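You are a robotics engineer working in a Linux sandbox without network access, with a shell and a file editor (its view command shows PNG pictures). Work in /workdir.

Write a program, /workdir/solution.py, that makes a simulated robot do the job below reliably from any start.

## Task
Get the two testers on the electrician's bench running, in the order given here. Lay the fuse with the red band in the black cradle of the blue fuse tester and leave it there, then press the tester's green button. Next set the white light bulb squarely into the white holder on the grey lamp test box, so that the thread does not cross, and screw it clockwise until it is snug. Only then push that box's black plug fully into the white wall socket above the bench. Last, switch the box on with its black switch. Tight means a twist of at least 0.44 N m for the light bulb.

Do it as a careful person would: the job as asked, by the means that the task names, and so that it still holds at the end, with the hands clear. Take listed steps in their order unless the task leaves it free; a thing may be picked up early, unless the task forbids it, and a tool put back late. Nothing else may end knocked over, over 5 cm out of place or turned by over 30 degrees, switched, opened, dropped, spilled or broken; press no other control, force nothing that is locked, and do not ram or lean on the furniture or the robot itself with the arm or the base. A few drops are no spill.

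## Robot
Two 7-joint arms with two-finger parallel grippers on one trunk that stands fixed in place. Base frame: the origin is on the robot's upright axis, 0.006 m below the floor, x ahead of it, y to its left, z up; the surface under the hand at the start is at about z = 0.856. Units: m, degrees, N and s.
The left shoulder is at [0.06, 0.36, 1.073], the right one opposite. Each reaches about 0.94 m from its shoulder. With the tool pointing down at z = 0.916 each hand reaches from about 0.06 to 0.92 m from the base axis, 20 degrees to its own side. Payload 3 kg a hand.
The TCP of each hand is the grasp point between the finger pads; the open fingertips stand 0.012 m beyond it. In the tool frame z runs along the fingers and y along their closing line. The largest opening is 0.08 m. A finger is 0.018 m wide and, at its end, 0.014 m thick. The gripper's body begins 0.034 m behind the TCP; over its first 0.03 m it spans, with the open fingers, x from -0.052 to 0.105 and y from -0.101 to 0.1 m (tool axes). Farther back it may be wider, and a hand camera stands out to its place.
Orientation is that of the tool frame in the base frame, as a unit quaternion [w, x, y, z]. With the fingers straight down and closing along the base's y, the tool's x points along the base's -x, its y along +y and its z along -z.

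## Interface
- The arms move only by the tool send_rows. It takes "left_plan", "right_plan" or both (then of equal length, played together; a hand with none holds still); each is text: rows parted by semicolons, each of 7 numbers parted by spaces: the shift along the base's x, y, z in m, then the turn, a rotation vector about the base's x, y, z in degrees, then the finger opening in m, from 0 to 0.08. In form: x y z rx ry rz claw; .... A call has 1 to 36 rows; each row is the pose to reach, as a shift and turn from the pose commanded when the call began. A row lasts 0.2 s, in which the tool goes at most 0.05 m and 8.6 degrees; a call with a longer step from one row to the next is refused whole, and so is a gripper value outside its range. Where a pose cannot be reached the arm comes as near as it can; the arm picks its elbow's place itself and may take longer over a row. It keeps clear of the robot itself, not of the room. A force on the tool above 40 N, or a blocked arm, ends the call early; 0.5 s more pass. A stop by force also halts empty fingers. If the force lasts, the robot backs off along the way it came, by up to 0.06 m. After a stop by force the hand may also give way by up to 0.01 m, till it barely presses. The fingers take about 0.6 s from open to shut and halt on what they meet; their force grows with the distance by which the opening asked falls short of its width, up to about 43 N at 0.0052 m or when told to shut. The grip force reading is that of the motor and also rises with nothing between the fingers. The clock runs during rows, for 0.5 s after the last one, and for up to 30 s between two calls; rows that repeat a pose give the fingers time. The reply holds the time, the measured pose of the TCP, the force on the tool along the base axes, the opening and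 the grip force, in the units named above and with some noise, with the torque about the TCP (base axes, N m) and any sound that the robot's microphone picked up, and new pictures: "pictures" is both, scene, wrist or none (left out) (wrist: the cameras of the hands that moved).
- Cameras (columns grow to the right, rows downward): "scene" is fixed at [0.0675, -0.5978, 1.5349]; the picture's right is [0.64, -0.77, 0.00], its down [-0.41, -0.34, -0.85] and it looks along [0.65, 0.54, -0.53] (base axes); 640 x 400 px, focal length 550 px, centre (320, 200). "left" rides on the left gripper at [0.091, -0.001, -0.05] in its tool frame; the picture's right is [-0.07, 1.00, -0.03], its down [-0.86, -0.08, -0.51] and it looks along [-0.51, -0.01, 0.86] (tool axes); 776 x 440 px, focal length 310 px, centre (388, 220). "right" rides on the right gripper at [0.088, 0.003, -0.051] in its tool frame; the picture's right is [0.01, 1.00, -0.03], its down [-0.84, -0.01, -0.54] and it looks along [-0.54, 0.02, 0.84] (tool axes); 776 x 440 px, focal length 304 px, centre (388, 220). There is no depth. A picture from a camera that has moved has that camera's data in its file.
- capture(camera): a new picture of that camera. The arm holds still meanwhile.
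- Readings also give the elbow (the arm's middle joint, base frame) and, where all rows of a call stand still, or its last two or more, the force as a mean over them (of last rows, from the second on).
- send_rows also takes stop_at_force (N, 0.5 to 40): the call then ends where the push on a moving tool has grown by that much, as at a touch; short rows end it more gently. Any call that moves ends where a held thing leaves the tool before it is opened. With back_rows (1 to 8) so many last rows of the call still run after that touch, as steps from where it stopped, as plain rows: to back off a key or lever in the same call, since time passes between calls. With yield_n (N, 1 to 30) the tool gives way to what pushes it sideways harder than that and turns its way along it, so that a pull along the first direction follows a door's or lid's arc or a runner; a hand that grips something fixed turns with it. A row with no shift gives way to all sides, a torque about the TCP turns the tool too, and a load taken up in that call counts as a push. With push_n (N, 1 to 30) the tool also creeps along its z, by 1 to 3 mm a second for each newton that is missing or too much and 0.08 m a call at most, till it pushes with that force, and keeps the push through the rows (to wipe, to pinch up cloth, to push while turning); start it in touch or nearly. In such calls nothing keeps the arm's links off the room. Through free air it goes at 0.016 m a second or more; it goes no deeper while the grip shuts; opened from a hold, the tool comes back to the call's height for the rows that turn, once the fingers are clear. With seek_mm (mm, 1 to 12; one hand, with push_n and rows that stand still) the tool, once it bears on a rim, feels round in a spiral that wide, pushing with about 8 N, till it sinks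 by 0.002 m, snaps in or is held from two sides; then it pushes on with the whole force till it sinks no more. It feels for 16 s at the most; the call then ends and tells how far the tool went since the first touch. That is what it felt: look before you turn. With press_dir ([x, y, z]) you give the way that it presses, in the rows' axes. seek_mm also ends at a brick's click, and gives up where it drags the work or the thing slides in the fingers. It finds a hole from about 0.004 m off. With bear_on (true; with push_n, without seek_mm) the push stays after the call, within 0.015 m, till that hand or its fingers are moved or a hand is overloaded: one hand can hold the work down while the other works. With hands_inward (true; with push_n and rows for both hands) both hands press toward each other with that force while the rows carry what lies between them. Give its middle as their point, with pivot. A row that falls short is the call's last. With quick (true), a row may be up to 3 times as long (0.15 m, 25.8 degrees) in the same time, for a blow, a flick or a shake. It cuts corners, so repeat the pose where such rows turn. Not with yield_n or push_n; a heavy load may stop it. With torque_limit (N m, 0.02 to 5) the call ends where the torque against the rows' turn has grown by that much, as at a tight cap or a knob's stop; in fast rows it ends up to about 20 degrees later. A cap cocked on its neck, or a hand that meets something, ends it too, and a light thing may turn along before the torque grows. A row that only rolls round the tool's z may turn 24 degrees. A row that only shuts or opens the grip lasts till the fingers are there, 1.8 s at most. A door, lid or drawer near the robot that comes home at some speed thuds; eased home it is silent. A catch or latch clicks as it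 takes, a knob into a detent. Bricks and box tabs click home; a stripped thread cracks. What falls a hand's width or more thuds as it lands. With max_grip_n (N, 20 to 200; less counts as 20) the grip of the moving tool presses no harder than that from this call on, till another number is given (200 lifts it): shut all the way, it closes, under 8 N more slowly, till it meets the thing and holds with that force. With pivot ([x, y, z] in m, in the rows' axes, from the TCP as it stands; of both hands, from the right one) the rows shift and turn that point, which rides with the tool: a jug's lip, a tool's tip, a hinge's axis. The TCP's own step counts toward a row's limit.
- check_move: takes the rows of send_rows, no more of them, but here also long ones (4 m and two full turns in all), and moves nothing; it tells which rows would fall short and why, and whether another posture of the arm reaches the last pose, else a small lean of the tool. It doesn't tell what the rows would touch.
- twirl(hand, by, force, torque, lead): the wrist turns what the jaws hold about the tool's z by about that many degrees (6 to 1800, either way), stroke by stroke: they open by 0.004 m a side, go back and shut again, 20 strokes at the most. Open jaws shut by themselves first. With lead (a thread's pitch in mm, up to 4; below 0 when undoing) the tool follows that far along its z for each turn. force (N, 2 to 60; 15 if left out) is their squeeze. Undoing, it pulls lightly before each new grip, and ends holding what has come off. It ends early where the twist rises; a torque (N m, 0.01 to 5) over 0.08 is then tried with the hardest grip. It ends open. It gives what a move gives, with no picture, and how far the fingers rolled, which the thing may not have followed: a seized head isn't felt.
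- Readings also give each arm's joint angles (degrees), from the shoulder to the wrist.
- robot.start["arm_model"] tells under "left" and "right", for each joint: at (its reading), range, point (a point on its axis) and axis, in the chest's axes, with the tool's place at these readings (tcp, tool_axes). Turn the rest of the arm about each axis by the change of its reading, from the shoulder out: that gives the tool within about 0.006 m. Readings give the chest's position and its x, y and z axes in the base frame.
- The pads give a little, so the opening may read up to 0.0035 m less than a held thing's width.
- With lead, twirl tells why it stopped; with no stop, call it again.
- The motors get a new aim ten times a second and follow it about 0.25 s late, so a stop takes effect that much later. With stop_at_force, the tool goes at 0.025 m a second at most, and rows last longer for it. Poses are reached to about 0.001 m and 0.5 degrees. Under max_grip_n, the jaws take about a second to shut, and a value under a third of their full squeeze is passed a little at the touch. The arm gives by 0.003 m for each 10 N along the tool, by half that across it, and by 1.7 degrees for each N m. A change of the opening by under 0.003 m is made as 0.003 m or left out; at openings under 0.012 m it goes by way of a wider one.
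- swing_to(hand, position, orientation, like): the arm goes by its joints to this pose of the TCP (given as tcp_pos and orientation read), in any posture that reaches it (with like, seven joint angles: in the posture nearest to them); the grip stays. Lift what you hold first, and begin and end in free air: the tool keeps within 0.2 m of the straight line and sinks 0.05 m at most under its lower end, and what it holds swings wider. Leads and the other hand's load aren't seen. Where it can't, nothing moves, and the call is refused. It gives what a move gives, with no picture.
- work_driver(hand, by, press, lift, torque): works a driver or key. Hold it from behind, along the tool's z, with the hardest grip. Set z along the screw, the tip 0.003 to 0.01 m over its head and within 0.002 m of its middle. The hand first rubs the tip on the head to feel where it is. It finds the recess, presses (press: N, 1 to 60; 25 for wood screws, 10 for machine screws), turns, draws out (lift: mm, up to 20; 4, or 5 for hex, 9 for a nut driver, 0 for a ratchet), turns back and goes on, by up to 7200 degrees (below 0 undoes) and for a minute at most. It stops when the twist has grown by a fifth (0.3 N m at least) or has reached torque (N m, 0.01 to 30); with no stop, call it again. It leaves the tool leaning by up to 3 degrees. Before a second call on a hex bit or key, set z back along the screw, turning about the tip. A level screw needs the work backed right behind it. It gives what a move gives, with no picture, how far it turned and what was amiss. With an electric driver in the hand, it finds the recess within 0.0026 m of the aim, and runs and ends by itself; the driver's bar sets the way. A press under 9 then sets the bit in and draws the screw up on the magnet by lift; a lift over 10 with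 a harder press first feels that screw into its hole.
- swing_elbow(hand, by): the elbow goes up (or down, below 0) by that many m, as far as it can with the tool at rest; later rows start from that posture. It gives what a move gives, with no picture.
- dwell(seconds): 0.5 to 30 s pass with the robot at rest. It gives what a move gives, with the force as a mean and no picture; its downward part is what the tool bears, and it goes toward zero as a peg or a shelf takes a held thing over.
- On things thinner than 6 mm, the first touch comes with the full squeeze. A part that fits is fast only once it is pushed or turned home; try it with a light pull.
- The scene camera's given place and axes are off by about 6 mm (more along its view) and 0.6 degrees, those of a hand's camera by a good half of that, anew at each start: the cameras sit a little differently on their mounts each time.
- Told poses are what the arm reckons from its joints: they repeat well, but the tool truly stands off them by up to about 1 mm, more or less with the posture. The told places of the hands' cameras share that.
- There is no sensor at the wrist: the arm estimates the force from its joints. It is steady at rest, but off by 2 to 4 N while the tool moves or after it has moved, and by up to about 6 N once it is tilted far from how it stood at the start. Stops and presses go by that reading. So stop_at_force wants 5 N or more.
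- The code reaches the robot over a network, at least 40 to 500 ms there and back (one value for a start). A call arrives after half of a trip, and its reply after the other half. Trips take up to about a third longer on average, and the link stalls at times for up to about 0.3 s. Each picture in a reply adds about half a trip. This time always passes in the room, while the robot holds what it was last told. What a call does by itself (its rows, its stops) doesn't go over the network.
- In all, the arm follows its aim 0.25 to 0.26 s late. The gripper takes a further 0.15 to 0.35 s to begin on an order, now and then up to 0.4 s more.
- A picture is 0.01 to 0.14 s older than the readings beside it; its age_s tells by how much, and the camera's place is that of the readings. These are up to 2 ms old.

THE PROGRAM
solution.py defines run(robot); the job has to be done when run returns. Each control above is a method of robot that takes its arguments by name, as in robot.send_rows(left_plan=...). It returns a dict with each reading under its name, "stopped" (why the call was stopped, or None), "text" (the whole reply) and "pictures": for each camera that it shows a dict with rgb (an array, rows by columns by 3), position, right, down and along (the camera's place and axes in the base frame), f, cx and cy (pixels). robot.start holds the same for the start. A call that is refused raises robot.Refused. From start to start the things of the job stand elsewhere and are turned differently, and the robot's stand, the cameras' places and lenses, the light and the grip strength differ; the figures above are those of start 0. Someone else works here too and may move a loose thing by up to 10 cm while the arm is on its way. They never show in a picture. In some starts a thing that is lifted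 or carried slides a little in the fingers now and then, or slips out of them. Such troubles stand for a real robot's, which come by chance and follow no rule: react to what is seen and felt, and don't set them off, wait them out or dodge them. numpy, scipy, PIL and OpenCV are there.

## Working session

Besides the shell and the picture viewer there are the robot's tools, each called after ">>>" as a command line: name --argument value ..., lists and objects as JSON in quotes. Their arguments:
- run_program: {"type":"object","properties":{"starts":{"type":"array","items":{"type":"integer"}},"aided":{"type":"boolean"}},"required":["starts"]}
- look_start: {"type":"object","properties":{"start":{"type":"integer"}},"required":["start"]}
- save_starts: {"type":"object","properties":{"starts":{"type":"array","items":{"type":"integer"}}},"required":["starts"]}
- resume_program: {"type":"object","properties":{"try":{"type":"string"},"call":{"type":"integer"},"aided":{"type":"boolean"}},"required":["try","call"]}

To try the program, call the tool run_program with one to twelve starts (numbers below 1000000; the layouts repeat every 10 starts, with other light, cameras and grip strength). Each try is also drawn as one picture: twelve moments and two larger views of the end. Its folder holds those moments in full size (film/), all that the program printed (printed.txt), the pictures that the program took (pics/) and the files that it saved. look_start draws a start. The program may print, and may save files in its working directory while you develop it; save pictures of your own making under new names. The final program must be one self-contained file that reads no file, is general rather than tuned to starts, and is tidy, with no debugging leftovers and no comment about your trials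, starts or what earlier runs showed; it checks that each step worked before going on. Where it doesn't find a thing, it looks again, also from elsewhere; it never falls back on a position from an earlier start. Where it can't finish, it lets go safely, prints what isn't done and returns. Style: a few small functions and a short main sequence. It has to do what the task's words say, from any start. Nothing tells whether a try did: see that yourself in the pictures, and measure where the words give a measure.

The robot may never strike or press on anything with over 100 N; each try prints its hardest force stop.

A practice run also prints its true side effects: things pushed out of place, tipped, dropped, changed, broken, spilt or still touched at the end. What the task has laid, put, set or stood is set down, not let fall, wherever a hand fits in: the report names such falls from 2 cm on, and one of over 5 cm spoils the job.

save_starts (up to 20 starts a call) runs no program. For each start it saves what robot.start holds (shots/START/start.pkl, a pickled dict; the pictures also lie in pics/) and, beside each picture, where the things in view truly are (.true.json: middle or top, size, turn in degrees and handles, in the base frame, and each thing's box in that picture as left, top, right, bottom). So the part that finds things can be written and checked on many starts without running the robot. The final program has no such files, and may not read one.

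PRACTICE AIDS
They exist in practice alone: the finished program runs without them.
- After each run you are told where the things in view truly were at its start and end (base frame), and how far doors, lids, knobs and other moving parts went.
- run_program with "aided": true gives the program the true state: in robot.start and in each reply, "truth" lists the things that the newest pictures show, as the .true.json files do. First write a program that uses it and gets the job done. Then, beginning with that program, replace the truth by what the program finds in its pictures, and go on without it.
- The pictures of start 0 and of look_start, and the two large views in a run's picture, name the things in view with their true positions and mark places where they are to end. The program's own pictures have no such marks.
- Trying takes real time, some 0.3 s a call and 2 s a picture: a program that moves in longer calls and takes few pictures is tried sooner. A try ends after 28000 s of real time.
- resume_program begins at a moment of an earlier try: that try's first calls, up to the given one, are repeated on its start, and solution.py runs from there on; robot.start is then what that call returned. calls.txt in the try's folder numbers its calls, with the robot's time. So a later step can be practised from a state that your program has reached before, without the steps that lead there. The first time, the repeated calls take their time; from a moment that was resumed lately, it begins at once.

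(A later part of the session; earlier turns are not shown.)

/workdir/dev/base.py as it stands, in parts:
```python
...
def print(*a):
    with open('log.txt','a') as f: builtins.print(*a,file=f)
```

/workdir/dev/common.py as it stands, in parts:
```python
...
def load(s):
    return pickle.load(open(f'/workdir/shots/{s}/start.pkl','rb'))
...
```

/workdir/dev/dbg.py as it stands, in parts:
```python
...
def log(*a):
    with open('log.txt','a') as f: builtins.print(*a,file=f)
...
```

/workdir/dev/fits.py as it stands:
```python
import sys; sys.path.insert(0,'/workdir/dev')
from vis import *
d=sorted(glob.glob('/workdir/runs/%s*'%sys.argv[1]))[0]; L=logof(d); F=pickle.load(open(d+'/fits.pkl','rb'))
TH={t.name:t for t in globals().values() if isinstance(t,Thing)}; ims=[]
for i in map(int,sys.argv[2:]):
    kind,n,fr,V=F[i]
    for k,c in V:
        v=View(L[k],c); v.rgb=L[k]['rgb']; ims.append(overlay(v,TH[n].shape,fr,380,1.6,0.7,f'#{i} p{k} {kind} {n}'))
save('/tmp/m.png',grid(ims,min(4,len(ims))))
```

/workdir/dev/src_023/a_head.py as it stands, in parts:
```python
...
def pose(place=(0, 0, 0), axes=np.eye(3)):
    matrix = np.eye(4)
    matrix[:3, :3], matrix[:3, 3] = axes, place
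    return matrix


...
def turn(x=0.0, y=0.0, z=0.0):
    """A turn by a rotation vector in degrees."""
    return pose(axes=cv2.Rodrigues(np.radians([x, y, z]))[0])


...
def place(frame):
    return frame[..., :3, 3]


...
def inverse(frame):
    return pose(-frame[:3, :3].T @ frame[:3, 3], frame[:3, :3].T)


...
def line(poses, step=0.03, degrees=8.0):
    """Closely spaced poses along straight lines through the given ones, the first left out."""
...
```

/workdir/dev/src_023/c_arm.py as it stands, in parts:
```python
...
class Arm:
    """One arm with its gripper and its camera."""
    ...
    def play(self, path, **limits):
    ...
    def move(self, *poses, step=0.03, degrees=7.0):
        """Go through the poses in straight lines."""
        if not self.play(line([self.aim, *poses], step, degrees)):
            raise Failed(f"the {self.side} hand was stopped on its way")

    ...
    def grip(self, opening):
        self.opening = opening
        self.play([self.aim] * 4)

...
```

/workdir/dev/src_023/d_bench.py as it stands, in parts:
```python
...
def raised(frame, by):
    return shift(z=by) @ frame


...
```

View /tmp/m.png

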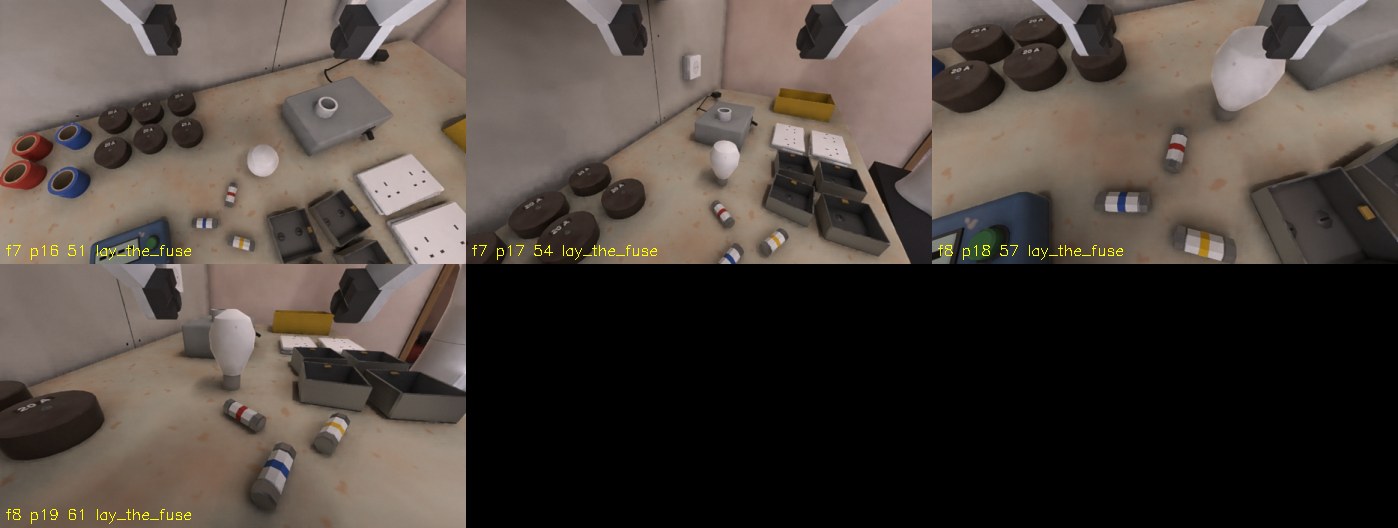

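```bash
cd /workdir && grep -h REFUSED runs/02*/log.txt | sed 's/\([0-9]\.[0-9][0-9]\)[0-9]*/\1/g' | cut -c1-260 | head; grep -h "swing_to [lr] " runs/02*/log.txt | sed 's/.*swing_to \(.\) t [^ ]* \(\[[^]]*\]\).* q \[\([^]]*\)\].*/\3, \1 \2/' | sort -t, -k4 -n -r | head -12; A='## make_room' dev/lg 023_start2 | head -90
```

```text
35 swing_to REFUSED it found no way there; nothing moved {'hand': 'right', 'position': [0.35, -0.25, 1.29], 'orientation': [0.39, -0.34, 0.83, 0.16], 'like': [-5.09, -69.40, 5.54, 151.87, 43.92, 64.48, -54.24]}
77 swing_to REFUSED it found no way there; nothing moved {'hand': 'left', 'position': [0.36, 0.25, 0.93], 'orientation': [0.06, 0.60, 0.79, -0.05], 'like': [-103.51, 72.03, 105.30, 166.39, -68.78, 66.45, -12.58]}
44, -20, -33, 170, -24, 28, 6, l [0.3674, 0.2668, 0.888]
43, -25, -33, 170, -25, 33, 7, l [0.3659, 0.2661, 0.9068]
11, -37, -16, 170, -86, 26, -82, r [0.4383, -0.3773, 1.017]
60, -45, -51, 169, -46, 54, -31, l [0.341, 0.2746, 0.934]
42, -29, -30, 169, -24, 38, 7, l [0.3672, 0.2668, 0.9284]
50, -58, -46, 168, -133, 26, 111, r [0.4397, -0.2489, 1.1065]
5, -50, 4, 168, 64, 36, -93, l [0.4253, 0.2663, 1.1097]
16, -34, -8, 168, -79, 31, -77, r [0.4389, -0.3215, 1.0113]
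1, -36, -1, 168, 75, 3, -78, r [0.4559, -0.4292, 1.0577]
-1, -33, 2, 167, 18, 23, -28, r [0.454, -0.3523, 1.0231]
32, -40, -16, 166, 101, 24, -137, r [0.4377, -0.2194, 1.0737]
0, -51, -6, 166, 54, 54, -105, l [0.3993, 0.2915, 1.1058]
=== 023_start2
## make_room_at_the_box call 107 cpu 23
#20 [140] fit plug sup 0.47 ev 11 err [45.1 473.6 148.1] yaw 107 tilt 78.2 (true -141 1)
#21 [152] fit plug sup 0.84 ev 127 err [-0.1 0.2 -0.7] yaw -141 tilt 0.6 (true -141 1)
#22 [167] fit plug sup 0.66 ev 133 err [-0.2 0.4 0.4] yaw -141 tilt 1.1 (true -141 1)
# chose of 24804 cost 0.5 -51/1/-0.0 -> -51/0/-0.0 gap 55 open 0.054
#23 [172] confirm plug sup 0.69 ev 55 err [0.2 -0.2 -0.7] yaw -141 tilt 0.9 (true -141 1)
#24 [176] held plug sup 0.38 ev 6 err [-0.7 -0.1 0.3] yaw -141 tilt 1.2 (true -141 1)
# slide [0.2 0.5 -0.8] [-0. 0.1 -0.] w 0.036
# chose of 36 cost 0.1 -51/1/-0.0 -> -51/0/-0.0 gap 56 open 0.046
## set_down call 179 cpu 65
!180 r t 340.7 [0.6996, -0.6909, 0.8831] F [1.0, -0.4, 1.1] M [0.03, 0.04, 0.27] w 0.036 {'force': 6} 
#25 [196] fit plug sup 0.71 ev 145 err [-1. 0.4 -0.4] yaw -145 tilt 1.3 (true -145 1)
#26 [211] fit plug sup 0.71 ev 153 err [-0.8 0.3 -0.2] yaw -145 tilt 1.7 (true -145 1)
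# chose of 24588 cost 0.5 -55/2/-0.0 -> -55/0/-0.0 gap 54 open 0.054
#27 [216] confirm plug sup 0.68 ev 53 err [-0.3 -0.1 -0.5] yaw -145 tilt 1.6 (true -145 1)
#28 [220] held plug sup 0.40 ev 8 err [-0.4 0.6 0.6] yaw -145 tilt 1.6 (true -145 1)
# slide [0.5 0.6 -0.6] [0. 0.1 0.] w 0.036
# chose of 36 cost 0.1 -55/2/-0.0 -> -55/0/-0.0 gap 60 open 0.046
## set_down call 223 cpu 100
!224 r t 442.2 [0.6993, -0.6918, 0.8834] F [1.0, 0.2, 0.2] M [-0.03, 0.21, 0.21] w 0.036 {'force': 6} 
#29 [240] fit plug sup 0.72 ev 148 err [-1.2 0.8 -0.4] yaw -145 tilt 1.2 (true -145 1)
#30 [254] fit plug sup 0.72 ev 157 err [-1. 0.6 -0.1] yaw -145 tilt 1.7 (true -145 1)
# chose of 24588 cost 0.5 -55/2/-0.0 -> -55/0/-0.0 gap 54 open 0.054
#31 [259] confirm plug sup 0.69 ev 55 err [-0.4 0.2 -0.] yaw -145 tilt 1.7 (true -145 1)
#32 [263] held plug sup 0.45 ev 13 err [-1.1 0.8 0.7] yaw -145 tilt 1.4 (true -145 1)
# slide [-0.2 0.4 -0.5] [0. 0.2 -0.] w 0.036
# chose of 36 cost 0.1 -55/2/-0.0 -> -55/0/-0.0 gap 60 open 0.046
## set_down call 266 cpu 138
!267 r t 540.4 [0.6994, -0.691, 0.884] F [2.3, 1.3, 1.8] M [-0.08, 0.15, 0.47] w 0.036 {'force': 6} 
#33 [283] fit plug sup 0.67 ev 130 err [-1. 0.1 -0.5] yaw -145 tilt 1.4 (true -145 1)
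#34 [298] fit plug sup 0.68 ev 143 err [-0.8 -0.1 -0.2] yaw -145 tilt 2.2 (true -145 1)
#35 [306] fit box sup 0.79 ev 199 err [-1.2 0.4 0.2] yaw -178 tilt 0.0 (true -178 0)
## fit_the_bulb call 306 cpu 144
#36 [316] fit box sup 0.81 ev 209 err [-1. 0.5 -0.2] yaw -178 tilt 0.0 (true -178 0)
#37 [323] fit bulb sup 0.70 ev 140 err [-0. -0.2 -0.] yaw 85 tilt 0.1 (true -5 0)
# chose of 2340 cost 2.0 0/40/-0.6 -> -60/40/-0.6 gap 16 open 0.080
#38 [328] confirm bulb sup 0.58 ev 47 err [0.2 -0.3 -0.2] yaw -0 tilt 0.0 (true -5 0)
#39 [332] held bulb sup 0.54 ev 25 err [-0.1 -0.3 -0.7] yaw 0 tilt 0.3 (true -4 0)
# slide [0.1 0. 0.3] [0. -0.1 0.] w 0.0575
# chose of 36 cost 1.0 0/40/-0.6 -> -60/40/-0.6 gap 17 open 0.068
#40 [342] held bulb sup 0.50 ev 21 err [0.1 0.2 0.2] yaw 0 tilt 0.2 (true -4 0)
# slide [-0.3 -0.1 -0.1] [0. 0. 0.] w 0.0575
#41 [342] confirm box sup 0.75 ev 64 err [-1.2 0.3 0.2] yaw -178 tilt 0.0 (true -178 0)
!344 r t 667.9 [0.7126, -0.4369, 1.0033] F [-1.4, -2.9, 0.8] M [0.19, 0.1, 0.3] w 0.0573 {'force': 6} 
!395 r t 839.5 [0.7121, -0.4363, 1.0036] F [1.6, -0.1, 0.1] M [-0.02, 0.11, -0.32] w 0.058 {'torque_limit': 0.7} 
# screwed 761
#! FAILED the bulb does not get snug
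## fit_the_bulb call 400 cpu 154
#42 [409] fit box sup 0.57 ev 124 err [-1.8 -0. -0.1] yaw 87 tilt 0.0 (true 88 0)
#43 [424] fit bulb sup 0.61 ev 101 err [-0.7 0. 0.1] yaw 173 tilt 0.9 (true -8 0)
# chose of 141 cost 1.1 90/20/-0.3 -> -10/20/-0.3 gap 22 open 0.080
#44 [426] confirm bulb sup 0.48 ev 30 err [-1.1 -0.2 -0.3] yaw 0 tilt 0.1 (true -8 0)
#45 [430] held bulb sup 0.39 ev 9 err [-1.6 -5.6 -4.6] yaw -0 tilt 24.0 (true -8 0)
# slide [16.8 0.7 1.2] [0. -23.9 0.] w 0.058
# chose of 3 cost 0.6 100/25/0.1 -> 100/25/0.1 gap 40 open 0.068
!437 r t 928.5 [0.7195, -0.4468, 0.9986] F [1.7, -1.2, 0.4] M [0.07, 0.21, 0.08] w 0.0568 {'torque_limit': 0.7} 
# screwed 151
## plug_in call 440 cpu 157
#46 [454] fit plug sup 0.27 ev -17 err [69.5 -285.9 1.9] yaw 121 tilt 29.7 (true 53 6)
#47 [466] fit plug sup 0.75 ev 120 err [-1.6 0.4 -1.1] yaw 53 tilt 6.9 (true 53 6)
#48 [483] fit plug sup 0.70 ev 139 err [-0.2 0.2 -0.7] yaw 53 tilt 6.3 (true 53 6)
#! FAILED the right hand finds no clear way
## plug_in call 483 cpu 182
#49 [495] fit plug sup 0.68 ev 122 err [-0.1 0.2 -0.6] yaw 53 tilt 5.6 (true 53 6)
#! FAILED the right hand finds no clear way
## plug_in call 495 cpu 201
#50 [506] fit plug sup 0.62 ev 101 err [-0.2 -0. -0.7] yaw 53 tilt 5.1 (true 53 6)
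#! FAILED the right hand finds no clear way
## plug_in call 506 cpu 219
#51 [518] fit plug sup 0.66 ev 116 err [-0.2 0.2 -0.6] yaw 53 tilt 5.6 (true 53 6)
#! FAILED the right hand finds no clear way
## plug_in call 518 cpu 238
#52 [530] fit plug sup 0.62 ev 101 err [-0.2 -0.1 -0.6] yaw 53 tilt 5.7 (true 53 6)
#! FAILED the right hand finds no clear way
cpu 256 pictures 95
```

```bash
cd /workdir && grep -h "torque_limit" runs/023_start2/log.txt | sed 's/ q \[[^]]*\]//; s/send_rows r //' | cut -c1-230; for d in runs/02[0-3]*; do echo ${d##*/} $(grep -h "torque_limit" $d/log.txt | sed 's/.* M \[[^,]*, [^,]*, \([^]]*\)\].*/\1/') $(grep screwed $d/log.txt); done
```

```text
.347 t 675.1 [0.7124, -0.4374, 1.0029] F [-0.7, -1.8, 2.1] M [0.02, -0.04, 0.11] w 0.0573  {'torque_limit': 0.7}  
.351 t 686.6 [0.7123, -0.4376, 1.0039] F [-0.2, -3.6, 3.8] M [-0.15, 0.15, 0.16] w 0.0573  {'torque_limit': 0.7}  
.355 t 698.3 [0.7124, -0.4372, 1.0034] F [0.0, -2.4, 3.0] M [-0.04, 0.16, 0.06] w 0.0573  {'torque_limit': 0.7}  
.359 t 710.4 [0.7124, -0.4369, 1.0036] F [-1.1, -5.2, 2.9] M [0.12, -0.05, 0.17] w 0.0573  {'torque_limit': 0.7}  
.363 t 725.5 [0.713, -0.4359, 1.0033] F [0.7, -1.5, 1.8] M [-0.04, -0.04, 0.64] w 0.057  {'torque_limit': 0.7}  
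.367 t 739.5 [0.7119, -0.4355, 1.0031] F [-2.2, 1.7, 2.4] M [-0.14, 0.07, 0.4] w 0.0573  {'torque_limit': 0.7}  
.371 t 752.9 [0.7129, -0.4351, 1.0026] F [1.1, 1.0, 1.7] M [-0.12, 0.14, 0.44] w 0.0578  {'torque_limit': 0.7}  
.375 t 768.7 [0.7128, -0.4358, 1.0027] F [0.6, 1.9, 2.3] M [-0.15, 0.28, 0.43] w 0.0585  {'torque_limit': 0.7}  
.379 t 783.0 [0.7125, -0.4354, 1.0034] F [2.7, 0.1, 1.0] M [0.09, -0.01, 0.38] w 0.0583  {'torque_limit': 0.7}  
.383 t 797.2 [0.7125, -0.4353, 1.0039] F [1.9, -1.0, 3.5] M [0.32, -0.31, 0.53] w 0.057  {'torque_limit': 0.7}  
.387 t 812.3 [0.7128, -0.4354, 1.0018] F [0.2, 1.0, 2.7] M [0.08, -0.15, 0.27] w 0.0573  {'torque_limit': 0.7}  
.391 t 826.8 [0.7127, -0.4356, 1.0029] F [-0.2, 0.5, 1.4] M [-0.06, -0.13, 0.48] w 0.0578  {'torque_limit': 0.7}  
!395 t 839.5 [0.7121, -0.4363, 1.0036] F [1.6, -0.1, 0.1] M [-0.02, 0.11, -0.32] w 0.058  {'torque_limit': 0.7}  stopped in row 19 (right hand): the torque grew by the amount asked; the commanded pose is now the measured one
.433 t 914.2 [0.7263, -0.4554, 0.9983] F [2.6, 0.5, -0.4] M [-0.66, 0.26, 0.46] w 0.0575  {'torque_limit': 0.7}  
!437 t 928.5 [0.7195, -0.4468, 0.9986] F [1.7, -1.2, 0.4] M [0.07, 0.21, 0.08] w 0.0568  {'torque_limit': 0.7}  stopped in row 19 (right hand): the torque grew by the amount asked; the commanded pose is now the measured one
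020_start0
020_start2 0.27 0.4 0.37 0.41 0.02 # screwed 264
020_start9
021_start1 0.14 0.11 0.0 0.02 0.11 0.25 0.14 -0.31 # screwed 260
021_start3 -0.4 -0.08 -0.25 -0.17 -0.29 -0.6 # screwed 354
021_start4 0.34 0.15 0.28 0.52 0.45 0.3 0.28 0.4 # screwed 259
022_start0 0.13 -0.05 -0.09 0.07 -0.37 # screwed 269
022_start1 0.15 0.17 0.12 0.03 0.12 0.13 0.21 -0.38 # screwed 257
022_start6 0.19 0.12 0.03 0.09 -0.02 # screwed 294
022_start7 0.34 0.53 0.23 # screwed 257
022_start8
023_start0 0.12 0.15 0.01 0.03 -0.35 # screwed 263
023_start2 0.11 0.16 0.06 0.17 0.64 0.4 0.44 0.43 0.38 0.53 0.27 0.48 -0.32 0.46 0.08 # screwed 761 # screwed 151
023_start3
023_start4 0.2 0.4 0.37 0.24 0.5 0.55 0.93 0.22 # screwed 417
023_start5 0.1 -0.21 0.01 0.08 -0.32 # screwed 261
023_start8 -0.11 0.01 -0.15 0.02 0.39 0.33 0.46 0.17 0.25 0.23 0.35 0.48 0.33 0.25 0.42 0.56 0.55 0.47 -0.03 # screwed 770 # screwed 562
023_start9
```

```bash
cd /workdir && A='## make_room' dev/lg 023_start4 | head -100
```

```text
=== 023_start4
## make_room_at_the_box call 110 cpu 23
#20 [125] fit plug sup 0.77 ev 185 err [0.1 -0.1 0.2] yaw 19 tilt 21.4 (true 19 21)
#21 [136] fit box sup 0.79 ev 230 err [-0.5 0.5 -0.6] yaw -136 tilt 0.0 (true -136 0)
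## fit_the_bulb call 136 cpu 27
#22 [146] fit box sup 0.79 ev 232 err [-0.6 0.5 -0.7] yaw -136 tilt 0.0 (true -136 0)
#23 [153] fit bulb sup 0.77 ev 167 err [-0.1 0.9 -0.6] yaw -86 tilt 0.2 (true 8 0)
# chose of 2016 cost 3.2 90/60/-0.9 -> -30/60/-0.9 gap 13 open 0.080
#24 [159] confirm bulb sup 0.65 ev 59 err [0.1 -0.3 -0.] yaw 0 tilt 0.1 (true 8 0)
#25 [163] held bulb sup 0.59 ev 37 err [0.3 -1.1 0.7] yaw -0 tilt 0.2 (true 7 0)
# slide [0.5 -0.4 -0.6] [-0. -0.2 -0.] w 0.0577
# chose of 36 cost 1.7 30/60/-0.9 -> -30/60/-0.9 gap 17 open 0.068
#26 [171] held bulb sup 0.52 ev 27 err [-0.9 -0.8 0.3] yaw -60 tilt 0.2 (true -52 0)
# slide [-0.2 -0.5 0.2] [0. -0.2 -0.] w 0.0577
#27 [171] confirm box sup 0.55 ev 28 err [-0.7 -0.8 -0.3] yaw -136 tilt 0.0 (true -136 0)
!173 r t 358.6 [0.8679, -0.0044, 0.9956] F [-2.9, 1.8, 6.8] M [-0.26, 0.71, 0.55] w 0.0577 {'force': 6} 
!204 r t 459.6 [0.8669, -0.0033, 0.9942] F [-2.5, 0.5, 6.5] M [-0.47, 0.41, 0.22] w 0.0574 {'torque_limit': 0.7} 
# screwed 417
## plug_in call 209 cpu 32
#28 [223] fit plug sup 0.32 ev -4 err [233. -178.9 2.9] yaw 122 tilt 41.2 (true -75 22)
#29 [231] fit plug sup 0.47 ev 19 err [255.1 -74.9 -5.7] yaw 166 tilt 53.6 (true -75 22)
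#30 [240] fit plug sup 0.45 ev 30 err [228.1 -117.7 -3.1] yaw 114 tilt 20.4 (true -75 22)
#31 [247] fit plug sup 0.36 ev 5 err [125.4 -81.6 -10.6] yaw 179 tilt 32.6 (true -75 22)
#! FAILED the plug is nowhere to be seen
## plug_in call 247 cpu 42
#32 [258] fit plug sup 0.80 ev 144 err [0. 0.4 -0.5] yaw -77 tilt 22.8 (true -75 22)
#33 [274] fit plug sup 0.77 ev 194 err [0.1 0.5 -0.3] yaw -75 tilt 22.1 (true -75 22)
# chose of 1184 cost 3.5 -17/47/0.7 -> -19/109/0.6 gap 12 open 0.068
#34 [281] confirm plug sup 0.71 ev 59 err [0.2 0.6 0.3] yaw -75 tilt 22.2 (true -75 22)
#35 [285] held plug sup 0.72 ev 44 err [0.2 -0.5 1.1] yaw -74 tilt 22.0 (true -75 22)
# slide [0.8 -0. -0.4] [0. -0.2 0.] w 0.0536
# chose of 16 cost 0.3 -16/47/0.7 -> -19/109/0.6 gap 20 open 0.064
#36 [297] held plug sup 0.75 ev 49 err [-1.1 -0.4 0.8] yaw -84 tilt 89.7 (true -84 89)
# slide [-0.7 1.1 -0.6] [-0. -0.3 0.] w 0.0536
#37 [297] confirm wall socket sup 0.77 ev 37 err [-2.3 -1.2 0.7] yaw 5 tilt 0.0 (true -85 90)
!299 r t 654.4 [0.9372, -0.3284, 1.0106] F [-12.2, 1.1, 2.2] M [0.07, 0.37, 0.57] w 0.0536 {'force': 36} snap 
#38 [321] fit plug sup 0.69 ev 158 err [-0.4 0.5 -0.6] yaw -83 tilt 89.3 (true -85 90)
## switch_on call 321 cpu 56
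# glows False 48 1.02 0.020
# glows False 48 1.14 0.028
#39 [360] fit box sup 0.59 ev 121 err [-0.8 0.1 -0.6] yaw 176 tilt 0.0 (true 177 0)
#40 [372] fit box sup 0.61 ev 122 err [-0.7 0.7 -0.6] yaw 177 tilt 0.0 (true 177 0)
#! FAILED the right hand finds no clear way
## switch_on call 372 cpu 61
# glows False 48 1.59 0.051
# glows False 48 1.30 0.163
#41 [402] fit box sup 0.58 ev 109 err [-0.6 0.5 -0.5] yaw 176 tilt 0.0 (true 177 0)
#! FAILED the right hand finds no clear way
## switch_on call 402 cpu 63
# glows False 48 1.59 0.065
# glows False 48 1.30 0.163
#42 [429] fit box sup 0.59 ev 117 err [-0.7 0.8 -0.7] yaw 177 tilt 0.0 (true 177 0)
#! FAILED the right hand finds no clear way
## switch_on call 429 cpu 66
# glows False 48 1.60 0.060
# glows False 48 1.30 0.165
#43 [453] fit box sup 0.58 ev 112 err [-0.6 0.6 -0.7] yaw 176 tilt 0.0 (true 177 0)
#! FAILED the right hand finds no clear way
## switch_on call 453 cpu 69
# glows False 48 1.58 0.058
# glows False 48 1.29 0.167
#44 [477] fit box sup 0.57 ev 104 err [-0.6 0.7 -0.7] yaw 176 tilt 0.0 (true 177 0)
#! FAILED the right hand finds no clear way
cpu 70 pictures 84
```

```bash
cd /workdir && cat > dev/x1.py <<'E'

PRESS=0.0
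def run(robot):
    arm=Arm(robot,'right'); arm.opening=0; arm.aim=arm.tool; S=arm.tool; C=pose(place(S))
    def at(d,z=0): return raised(C@turn(z=-d)@inverse(C)@S,z)
    def M(): return '%.2f'%robot.last['right_moment'][2]
    def F(): return '%.0f'%robot.last['right_contact_force'][2]
    for k in range(6):
        out=[]
        arm.move(at(0)); out+=['back',M()]; arm.move(at(5)); out+=['fwd',M()]; arm.grip(0); out+=['shut',M(),F()]
        if PRESS: arm.move(at(5,-PRESS)); out+=['press',M(),F()]
        for d in range(10,61,5) if k>=3 else (10,20,40,60):
            arm.play(line([arm.aim,at(d,-PRESS-d/60*.0007)],degrees=3)); out.append(M())
        out+=['Fz',F()]; robot.dwell(seconds=3); out+=['dwell',M()]
        arm.grip(.074); out+=['open',M()]; robot.capture(camera='right')
        b,x=TRUTH['light bulb'],TRUTH['lamp test box']
        print(*out,'| bulb',b['yaw'],b['centre'][2],'box',x['yaw'],arm.sounds)
E
dev/mk dev/x1.py
```

```text
(no output)
```

>>> resume_program --try "023_start2" --call 344 --aided true

```text
start 2: the program ran to its end; ended at 788 s after 81 calls; force stops 0; side effects: none; picture: runs/024_start2/film.png
truly, at the start (base frame, m): red fuse middle [0.366, 0.012, 0.857], turned -167.0 degrees; fuse cradle top [0.525, 0.158, 0.89], turned -90.0 degrees; fuse test button middle [0.61, 0.112, 0.894], slid to -0.0 (shut 0.0, open 0.004); lamp test box middle [0.674, -0.438, 0.896], turned -178.0 degrees; lamp test box plug middle [0.743, -0.711, 0.87], turned -141.0 degrees; lamp test box socket middle [0.872, -0.539, 1.018], turned -96.0 degrees; lamp test switch middle [0.621, -0.357, 0.878], turned to -0.0 degrees (shut 0.0, open 50.0); bushes packet middle [0.806, -0.131, 1.238], turned -100.0 degrees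; couplers drawer middle [0.833, -0.033, 1.241], slid to 0.0253 (shut 0.0, open 0.128); bushes drawer middle [0.823, -0.132, 1.241], slid to 0.025 (shut 0.0, open 0.128); pins drawer middle [0.823, -0.132, 1.371], slid to 0.0254 (shut 0.0, open 0.128); caps drawer middle [0.858, -0.035, 1.306], slid to -0.0 (shut 0.0, open 0.128); blanks drawer middle [0.858, -0.035, 1.371], slid to 0.0 (shut 0.0, open 0.128); spares drawer middle [0.848, -0.135, 1.306], slid to -0.0 (shut 0.0, open 0.128); tails drawer middle [0.869, 0.064, 1.306], slid to 0.0 (shut 0.0, open 0.128); buttons drawer middle [0.869, 0.064, 1.241], slid to 0.0 (shut 0.0, open 0.128)
truly, at the end (base frame, m): red fuse middle [0.525, 0.159, 0.899], turned 90.0 degrees; fuse cradle top [0.525, 0.158, 0.89], turned -90.0 degrees; fuse test button middle [0.61, 0.112, 0.894], slid to -0.0 (shut 0.0, open 0.004); lamp test box middle [0.689, -0.405, 0.896], turned 128.0 degrees; lamp test box plug middle [0.654, -0.614, 0.87], turned -161.0 degrees; lamp test box socket middle [0.872, -0.539, 1.018], turned -96.0 degrees; lamp test switch middle [0.722, -0.315, 0.878], turned to -0.0 degrees (shut 0.0, open 50.0); light bulb middle [0.714, -0.436, 0.974], turned 32.0 degrees; lamp test box cord middle [0.576, -0.451, 0.862]; double socket plate middle [0.492, -0.395, 0.862], turned -92.0 degrees; double socket plate middle [0.49, -0.393, 0.853], turned -95.0 degrees; markers drawer middle [0.828, -0.334, 1.241], slid to -0.0 (shut 0.0, open 0.128); single back box middle [0.491, -0.236, 0.866], turned -98.0 degrees; saddles drawer middle [0.803, -0.331, 1.306], slid to 0.0252 (shut 0.0, open 0.128); lock rings drawer middle [0.838, -0.234, 1.241], slid to 0.0 (shut 0.0, open 0.128); double socket plate middle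 [0.39, -0.389, 0.862], turned -95.0 degrees
truly, parts that move: fuse test button slides from 0 (shut) to 4 (open) mm: -0 at the start, -0 to 2.6 on the way, -0 at the end; lamp test switch turns from 0 (shut) to 50 (open) degrees: -0 at the start, -0 to -0 on the way, -0 at the end; couplers drawer slides from 0 (shut) to 128 (open) mm: 25.3 at the start, 25.3 to 25.3 on the way, 25.3 at the end; bushes drawer slides from 0 (shut) to 128 (open) mm: 25 at the start, 25 to 25 on the way, 25 at the end; pins drawer slides from 0 (shut) to 128 (open) mm: 25.4 at the start, 25.4 to 25.4 on the way, 25.4 at the end; caps drawer slides from 0 (shut) to 128 (open) mm: -0 at the start, -0 to -0 on the way, -0 at the end; blanks drawer slides from 0 (shut) to 128 (open) mm: 0 at the start, 0 to 0 on the way, 0 at the end; spares drawer slides from 0 (shut) to 128 (open) mm: -0 at the start, -0 to -0 on the way, -0 at the end
back 0.33 fwd 0.39 shut 0.38 1 0.20 0.18 0.14 0.21 Fz 0 dwell 0.18 open 0.07 | bulb -64.0 0.976 box -178.0 
back 0.17 fwd 0.21 shut 0.27 -1 0.22 0.12 0.16 0.24 Fz -0 dwell 0.21 open 0.21 | bulb -119.0 0.976 box -178.0 
back 0.28 fwd 0.23 shut 0.23 -1 0.24 0.20 0.14 0.13 Fz -1 dwell 0.08 open 0.07 | bulb -174.0 0.975 box -178.0 
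back 0.25 fwd 0.24 shut 0.07 1 0.31 0.26 0.14 0.14 0.24 0.06 0.28 0.21 0.22 0.12 0.31 Fz 4 dwell 0.31 open 0.26 | bulb 131.0 0.975 box -178.0 
back 0.19 fwd 0.21 shut 0.14 0 0.07 0.27 0.27 0.23 0.37 0.60 0.73 0.94 0.97 0.43 0.58 Fz 2 dwell 0.46 open 0.14 | bulb 78.0 0.974 box 173.0 
back 0.26 fwd 0.15 shut 0.23 -1 0.63 0.30 0.32 0.48 0.50 0.47 0.55 0.51 0.54 0.51 0.27 Fz -2 dwell 0.19 open 0.04 | bulb 32.0 0.974 box 128.0
```

```bash
cd /workdir && sed -i 's/^PRESS=0.0/PRESS=0.004/' dev/x1.py && dev/mk dev/x1.py
```

```text
(no output)
```

>>> resume_program --try "023_start2" --call 344 --aided true

```text
start 2: the program ran to its end; ended at 796 s after 87 calls; force stops 0; side effects: none; picture: runs/025_start2/film.png
truly, at the start (base frame, m): red fuse middle [0.366, 0.012, 0.857], turned -167.0 degrees; fuse cradle top [0.525, 0.158, 0.89], turned -90.0 degrees; fuse test button middle [0.61, 0.112, 0.894], slid to -0.0 (shut 0.0, open 0.004); lamp test box middle [0.674, -0.438, 0.896], turned -178.0 degrees; lamp test box plug middle [0.743, -0.711, 0.87], turned -141.0 degrees; lamp test box socket middle [0.872, -0.539, 1.018], turned -96.0 degrees; lamp test switch middle [0.621, -0.357, 0.878], turned to -0.0 degrees (shut 0.0, open 50.0); bushes packet middle [0.806, -0.131, 1.238], turned -100.0 degrees; couplers drawer middle [0.833, -0.033, 1.241], slid to 0.0253 (shut 0.0, open 0.128); bushes drawer middle [0.823, -0.132, 1.241], slid to 0.025 (shut 0.0, open 0.128); pins drawer middle [0.823, -0.132, 1.371], slid to 0.0254 (shut 0.0, open 0.128); caps drawer middle [0.858, -0.035, 1.306], slid to -0.0 (shut 0.0, open 0.128); blanks drawer middle [0.858, -0.035, 1.371], slid to 0.0 (shut 0.0, open 0.128); spares drawer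 middle [0.848, -0.135, 1.306], slid to -0.0 (shut 0.0, open 0.128); tails drawer middle [0.869, 0.064, 1.306], slid to 0.0 (shut 0.0, open 0.128); buttons drawer middle [0.869, 0.064, 1.241], slid to 0.0 (shut 0.0, open 0.128)
truly, at the end (base frame, m): red fuse middle [0.525, 0.159, 0.899], turned 90.0 degrees; fuse cradle top [0.525, 0.158, 0.89], turned -90.0 degrees; fuse test button middle [0.61, 0.112, 0.894], slid to -0.0 (shut 0.0, open 0.004); lamp test box middle [0.687, -0.406, 0.896], turned 132.0 degrees; lamp test box plug middle [0.658, -0.62, 0.87], turned -160.0 degrees; lamp test box socket middle [0.872, -0.539, 1.018], turned -96.0 degrees; lamp test switch middle [0.716, -0.314, 0.878], turned to -0.0 degrees (shut 0.0, open 50.0); light bulb middle [0.714, -0.436, 0.974], turned 35.0 degrees; lamp test box cord middle [0.576, -0.459, 0.862]; double socket plate middle [0.492, -0.395, 0.862], turned -92.0 degrees; double socket plate middle [0.49, -0.393, 0.853], turned -95.0 degrees; markers drawer middle [0.828, -0.334, 1.241], slid to -0.0 (shut 0.0, open 0.128); single back box middle [0.491, -0.236, 0.866], turned -98.0 degrees; saddles drawer middle [0.803, -0.331, 1.306], slid to 0.0252 (shut 0.0, open 0.128); lock rings drawer middle [0.838, -0.234, 1.241], slid to 0.0 (shut 0.0, open 0.128); double socket plate middle [0.39, -0.389, 0.862], turned -95.0 degrees
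truly, parts that move: fuse test button slides from 0 (shut) to 4 (open) mm: -0 at the start, -0 to -0 on the way, -0 at the end; lamp test switch turns from 0 (shut) to 50 (open) degrees: -0 at the start, -0 to -0 on the way, -0 at the end; couplers drawer slides from 0 (shut) to 128 (open) mm: 25.3 at the start, 25.3 to 25.3 on the way, 25.3 at the end; bushes drawer slides from 0 (shut) to 128 (open) mm: 25 at the start, 25 to 25 on the way, 25 at the end; pins drawer slides from 0 (shut) to 128 (open) mm: 25.4 at the start, 25.4 to 25.4 on the way, 25.4 at the end; caps drawer slides from 0 (shut) to 128 (open) mm: -0 at the start, -0 to -0 on the way, -0 at the end; blanks drawer slides from 0 (shut) to 128 (open) mm: 0 at the start, 0 to 0 on the way, 0 at the end; spares drawer slides from 0 (shut) to 128 (open) mm: -0 at the start, -0 to -0 on the way, -0 at the end
back 0.33 fwd 0.39 shut 0.38 1 press 0.42 6 0.39 0.04 0.15 0.11 Fz 9 dwell 0.07 open 0.05 | bulb -63.0 0.976 box -178.0 
back 0.11 fwd 0.05 shut 0.12 0 press 0.10 6 0.18 0.29 0.17 0.06 Fz 9 dwell 0.04 open 0.06 | bulb -118.0 0.976 box -178.0 
back 0.21 fwd 0.14 shut 0.11 -1 press 0.11 5 0.18 0.14 0.23 0.24 Fz 8 dwell 0.21 open 0.16 | bulb -174.0 0.975 box -178.0 
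back 0.26 fwd 0.21 shut 0.12 -2 press 0.11 5 0.27 0.24 0.28 0.24 0.15 0.29 0.15 0.05 0.14 0.23 0.21 Fz 10 dwell 0.23 open 0.18 | bulb 131.0 0.975 box -178.0 
back 0.17 fwd 0.12 shut 0.17 -1 press 0.17 6 0.13 0.33 0.23 0.22 0.44 0.60 0.76 1.01 1.02 1.13 1.16 Fz 7 dwell 0.91 open 0.03 | bulb 83.0 0.974 box 179.0 
back 0.18 fwd 0.23 shut 0.14 -1 press 0.15 6 0.99 0.72 0.75 0.69 0.71 0.62 0.73 0.65 0.58 0.31 0.38 Fz 3 dwell 0.57 open -0.01 | bulb 35.0 0.974 box 132.0
```

```bash
cd /workdir; A='## make_room' dev/lg 023_start8 | head -120
```

```text
=== 023_start8
## make_room_at_the_box call 116 cpu 26
#20 [130] fit plug sup 0.78 ev 163 err [0.6 1.5 -0.9] yaw 113 tilt 1.1 (true 113 1)
# chose of 195 cost 7.0 -50/43/-0.6 -> 39/43/-0.6 gap 9 open 0.068
#21 [134] confirm plug sup 0.71 ev 53 err [0.3 1.1 -0.8] yaw 113 tilt 1.0 (true 113 1)
#22 [138] held plug sup 0.34 ev 3 err [0.4 2.2 -1.1] yaw 113 tilt 1.1 (true 112 5)
# slide [1.5 -1.1 -0.9] [-0. 0. -0.] w 0.0575
# chose of 15 cost 0.9 -50/43/-0.7 -> 39/43/-0.6 gap 16 open 0.068
## set_down call 149 cpu 87
!150 r t 282.0 [0.7703, -0.6033, 0.896] F [1.9, 3.4, 2.2] M [0.25, 0.25, -0.02] w 0.055 {'force': 6} 
#23 [163] fit plug sup 0.27 ev -11 err [89.8 -5.9 146.8] yaw 111 tilt 99.4 (true -143 55)
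#24 [169] fit plug sup 0.57 ev 51 err [-0.5 1.9 -1.1] yaw -142 tilt 55.0 (true -143 55)
#25 [177] fit plug sup 0.36 ev 7 err [-1.2 0.3 -1.1] yaw -142 tilt 56.2 (true -143 55)
#26 [186] fit plug sup 0.55 ev 48 err [85.7 723.7 -18.] yaw -77 tilt 34.9 (true -143 55)
#27 [196] fit plug sup 0.41 ev 20 err [110.5 841.8 -2.4] yaw 132 tilt 3.9 (true -143 55)
#! FAILED the plug is nowhere to be seen
#28 [205] fit plug sup 0.50 ev 37 err [75.9 536.3 -13.8] yaw -65 tilt 39.7 (true -143 55)
#29 [226] fit plug sup 0.41 ev 21 err [75.5 619.9 -9.1] yaw 111 tilt 27.7 (true -143 55)
#30 [236] fit plug sup 0.57 ev 52 err [-0.2 1.7 -1.2] yaw -142 tilt 54.8 (true -143 55)
#31 [244] fit plug sup 0.40 ev 22 err [-1.4 0.6 -0.4] yaw -140 tilt 56.3 (true -143 55)
#32 [255] fit plug sup 0.52 ev 42 err [84.1 722.6 -16.9] yaw -74 tilt 37.3 (true -143 55)
#33 [264] fit plug sup 0.45 ev 30 err [109.4 840.9 -2.4] yaw 132 tilt 3.7 (true -143 55)
#! FAILED the plug is nowhere to be seen
#34 [274] fit box sup 0.75 ev 182 err [-0.2 1.1 -1.3] yaw 8 tilt 0.0 (true 8 0)
#! FAILED the right hand finds no clear way
#35 [280] fit box sup 0.55 ev 98 err [-0.1 1.5 -1.] yaw 8 tilt 0.0 (true 8 0)
#! FAILED the right hand finds no clear way
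#36 [290] fit plug sup 0.50 ev 30 err [92.5 242.7 21.1] yaw 87 tilt 40.2 (true -143 55)
#37 [312] fit plug sup 0.29 ev -11 err [102.7 259.7 -2.6] yaw 112 tilt 20.1 (true -143 55)
#38 [321] fit plug sup 0.58 ev 54 err [-0.7 2. -1.1] yaw -141 tilt 55.3 (true -143 55)
#39 [329] fit plug sup 0.41 ev 25 err [-1. 0.6 -0.2] yaw -141 tilt 55.1 (true -143 55)
#40 [338] fit plug sup 0.52 ev 43 err [85.3 725.3 -18.3] yaw -78 tilt 35.0 (true -143 55)
#41 [348] fit plug sup 0.44 ev 27 err [104.6 837. 1.4] yaw 131 tilt 11.5 (true -143 55)
#! FAILED the plug is nowhere to be seen
#42 [356] fit plug sup 0.47 ev 28 err [-23.4 528. -8.8] yaw -58 tilt 38.7 (true -143 55)
#43 [371] fit plug sup 0.39 ev 14 err [-20.5 631.1 -9.4] yaw 147 tilt 45.0 (true -143 55)
#44 [381] fit plug sup 0.57 ev 52 err [-0.3 1.7 -1.1] yaw -142 tilt 54.9 (true -143 55)
#45 [389] fit plug sup 0.41 ev 26 err [-0.7 0.7 -0.5] yaw -141 tilt 55.0 (true -143 55)
#46 [399] fit plug sup 0.51 ev 39 err [84.5 723.7 -17.2] yaw -75 tilt 36.2 (true -143 55)
#47 [410] fit plug sup 0.41 ev 22 err [109.8 841.3 -2.6] yaw 132 tilt 5.2 (true -143 55)
#! FAILED the plug is nowhere to be seen
## fit_the_bulb call 410 cpu 161
#48 [423] fit box sup 0.62 ev 133 err [-0.3 1.3 -1.] yaw 8 tilt 0.0 (true 8 0)
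#49 [427] fit bulb sup 0.21 ev -15 err [275.9 -397.6 109.9] yaw -1 tilt 7.4 (true -70 75)
#50 [436] fit bulb sup 0.61 ev 76 err [-3. 0.4 -1.4] yaw -85 tilt 77.0 (true -70 75)
#51 [445] fit bulb sup 0.64 ev 113 err [-0.7 0.7 -1.2] yaw -82 tilt 74.4 (true -70 75)
# chose of 216 cost 3.6 -7/25/0.4 -> -62/50/-0.8 gap 12 open 0.080
#52 [449] confirm bulb sup 0.82 ev 87 err [0.5 -1.1 -0.1] yaw -82 tilt 74.5 (true -70 75)
#53 [453] held bulb sup 0.54 ev 28 err [0.1 -0.5 0.6] yaw -82 tilt 74.2 (true -70 74)
# slide [-0.2 0.5 -0.2] [0. -0.2 0.] w 0.0575
# chose of 36 cost 2.4 38/50/-0.8 -> -62/50/-0.8 gap 12 open 0.068
!455 swing_to r t 797.0 [0.6152, -0.0705, 0.9853] F [0.3, 0.1, -0.3] M [0.09, 0.24, -0.22] w 0.0 dq 2.0 stopped (right hand): the held thing left the 
#! FAILED the right arm was stopped on its way
## fit_the_bulb call 455 cpu 168
#54 [466] fit box sup 0.61 ev 129 err [-0.2 1.1 -0.8] yaw 8 tilt 0.0 (true 8 0)
#55 [476] fit bulb sup 0.80 ev 159 err [-0.7 0.8 -1.6] yaw -75 tilt 86.6 (true -91 87)
#56 [484] fit bulb sup 0.68 ev 129 err [-1.3 0.9 -1.4] yaw -75 tilt 86.8 (true -91 87)
# chose of 72 cost 4.0 10/27/0.5 -> 15/60/-0.9 gap 9 open 0.080
#57 [487] confirm bulb sup 0.81 ev 88 err [-0.1 -0.6 0.1] yaw -75 tilt 86.8 (true -91 87)
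#58 [491] held bulb sup 0.72 ev 53 err [-0.3 -0.3 -0.7] yaw -75 tilt 86.8 (true -91 87)
# slide [-0.4 0.7 0.5] [-0. -0.2 -0.] w 0.058
# chose of 36 cost 2.5 75/60/-0.9 -> 15/60/-0.9 gap 11 open 0.068
#59 [504] held bulb sup 0.42 ev 13 err [-0.2 0.6 0.5] yaw 164 tilt 0.1 (true 78 0)
# slide [-0.8 -0.4 0.3] [0. -0.1 0.] w 0.0575
#60 [504] confirm box sup 0.66 ev 40 err [-0.3 -0.1 0.1] yaw 8 tilt 0.0 (true 8 0)
!506 r t 875.0 [0.7309, -0.4366, 1.0101] F [2.1, 0.3, 1.8] M [0.19, 0.09, 0.33] w 0.0575 {'force': 6} 
# screwed 770
#! FAILED the bulb does not get snug
## fit_the_bulb call 560 cpu 174
#61 [567] fit box sup 0.44 ev 43 err [-0.3 1.9 -0.] yaw -131 tilt 0.0 (true -132 0)
#62 [574] fit box sup 0.48 ev 63 err [-1. 2.2 -0.7] yaw -131 tilt 0.0 (true -132 0)
#63 [584] fit box sup 0.49 ev 65 err [-0.6 1.9 -0.6] yaw -131 tilt 0.0 (true -132 0)
#64 [592] fit bulb sup 0.65 ev 117 err [-0.2 1.5 -0.2] yaw -90 tilt 0.6 (true 29 0)
# chose of 207 cost 0.6 -0/0/-0.0 -> -100/0/-0.0 gap 23 open 0.080
#65 [597] confirm bulb sup 0.78 ev 68 err [0. 1.4 -0.2] yaw 0 tilt 0.2 (true 29 0)
#66 [601] held bulb sup 0.54 ev 29 err [-0.1 1.1 -0.1] yaw -0 tilt 0.4 (true 29 0)
# slide [-0.6 0.6 0.1] [0. 0.4 0.] w 0.0569
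# chose of 3 cost 0.6 -100/1/-0.0 -> -100/1/-0.0 gap 56 open 0.067
!624 r t 1210.0 [0.7312, -0.4323, 1.0077] F [0.2, 0.1, 2.2] M [-0.05, -0.04, -0.03] w 0.0586 {'torque_limit': 0.7} 
# screwed 562
## plug_in call 627 cpu 181
#67 [634] fit plug sup 0.52 ev 42 err [61.9 692.8 -17.5] yaw -76 tilt 36.2 (true -125 55)
#68 [643] fit plug sup 0.43 ev 26 err [87.4 810.2 -2.6] yaw 132 tilt 2.5 (true -125 55)
#69 [650] fit plug sup 0.51 ev 40 err [53.8 505. -14.2] yaw -66 tilt 39.6 (true -125 55)
#70 [669] fit plug sup 0.39 ev 19 err [46.1 589.8 -2.7] yaw -90 tilt 7.5 (true -125 55)
#71 [679] fit plug sup 0.42 ev 19 err [-5. 5.9 8.3] yaw 47 tilt 50.1 (true -125 55)
#72 [686] fit plug sup 0.53 ev 44 err [63.3 692.7 -17.9] yaw -77 tilt 34.8 (true -125 55)
#73 [696] fit plug sup 0.39 ev 16 err [85.2 808.8 -1.8] yaw 132 tilt 4.0 (true -125 55)
#! FAILED the plug is nowhere to be seen
## plug_in call 696 cpu 203
#74 [706] fit plug sup 0.48 ev 34 err [56.8 506.5 -16.2] yaw -72 tilt 38.0 (true -125 55)
#75 [730] fit plug sup 0.35 ev 5 err [43.8 512.9 -9.1] yaw 116 tilt 37.1 (true -125 55)
#76 [740] fit plug sup 0.41 ev 16 err [-6.4 6.3 10.1] yaw 48 tilt 49.2 (true -125 55)
#77 [747] fit plug sup 0.52 ev 42 err [62.6 694.4 -18.9] yaw -76 tilt 36.1 (true -125 55)
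#78 [760] fit plug sup 0.43 ev 26 err [87.7 810.6 -2.5] yaw 132 tilt 2.9 (true -125 55)
#79 [770] fit plug sup 0.50 ev 38 err [55.7 503.3 -13.8] yaw -70 tilt 38.5 (true -125 55)
#80 [779] fit plug sup 0.51 ev 59 err [10.7 460.7 1.2] yaw -177 tilt 7.1 (true -125 55)
#! FAILED the plug is nowhere to be seen
## plug_in call 779 cpu 225
#81 [801] fit plug sup 0.35 ev 4 err [41.4 505.7 -6.6] yaw 118 tilt 40.1 (true -125 55)
#82 [810] fit plug sup 0.40 ev 16 err [-5.3 6.1 7.8] yaw 47 tilt 50.1 (true -125 55)
#83 [817] fit plug sup 0.68 ev 41 err [-321.7 695.9 -0.3] yaw 33 tilt 28.1 (true -125 55)
#84 [828] fit plug sup 0.41 ev 20 err [-212.2 635.9 -3.6] yaw 88 tilt 56.1 (true -125 55)
#85 [834] fit plug sup 0.56 ev 31 err [-308. 452.2 -5.7] yaw -167 tilt 3.5 (true -125 55)
cpu 241 pictures 173
```

```bash
cd /workdir && python3 dev/fits.py 023_start8 23 24 25 26 28; cp /tmp/m.png /tmp/m1.png; python3 - <<'E'
import pickle
L=pickle.load(open('/workdir/runs/023_start8/log.pkl','rb'))
last={}
for i,e in enumerate(L):
    for n in('light bulb','lamp test box','lamp test box plug'):
        t=e['truth'].get(n)
        if t:
            v=(tuple(round(x,3) for x in t['centre']),t['yaw'],t.get('tilt'))
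            if n not in last or max(abs(a-b) for a,b in zip(v[0],last[n][0]))>.004: print(i,e['tag'],n,v); last[n]=v
E
```

```text
0 0  lamp test box ((0.782, -0.413, 0.903), 8.0, 0)
0 0  lamp test box plug ((0.891, -0.282, 0.877), 113.0, 1)
7 10 find_the_bench light bulb ((0.664, -0.061, 0.909), -2.0, 0)
32 138 make_room_at_the_box lamp test box plug ((0.889, -0.283, 0.889), 112.0, 5)
33 157 set_down light bulb ((0.641, -0.067, 0.882), -70.0, 75)
33 157 set_down lamp test box ((0.771, -0.43, 0.903), 8.0, 0)
33 157 set_down lamp test box plug ((0.804, -0.517, 0.873), -143.0, 55)
104 453 fit_the_bulb light bulb ((0.641, -0.068, 0.893), -70.0, 74)
105 463 fit_the_bulb light bulb ((0.644, -0.122, 0.884), -91.0, 87)
112 491 fit_the_bulb light bulb ((0.644, -0.123, 0.896), -91.0, 87)
113 504 fit_the_bulb light bulb ((0.732, -0.434, 1.011), 78.0, 0)
114 563 fit_the_bulb light bulb ((0.731, -0.435, 0.981), 29.0, 0)
114 563 fit_the_bulb lamp test box ((0.704, -0.465, 0.903), -132.0, 0)
114 563 fit_the_bulb lamp test box plug ((0.622, -0.42, 0.873), 78.0, 55)
124 630 plug_in lamp test box ((0.767, -0.415, 0.903), 27.0, 0)
124 630 plug_in lamp test box plug ((0.827, -0.486, 0.873), -125.0, 55)
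```

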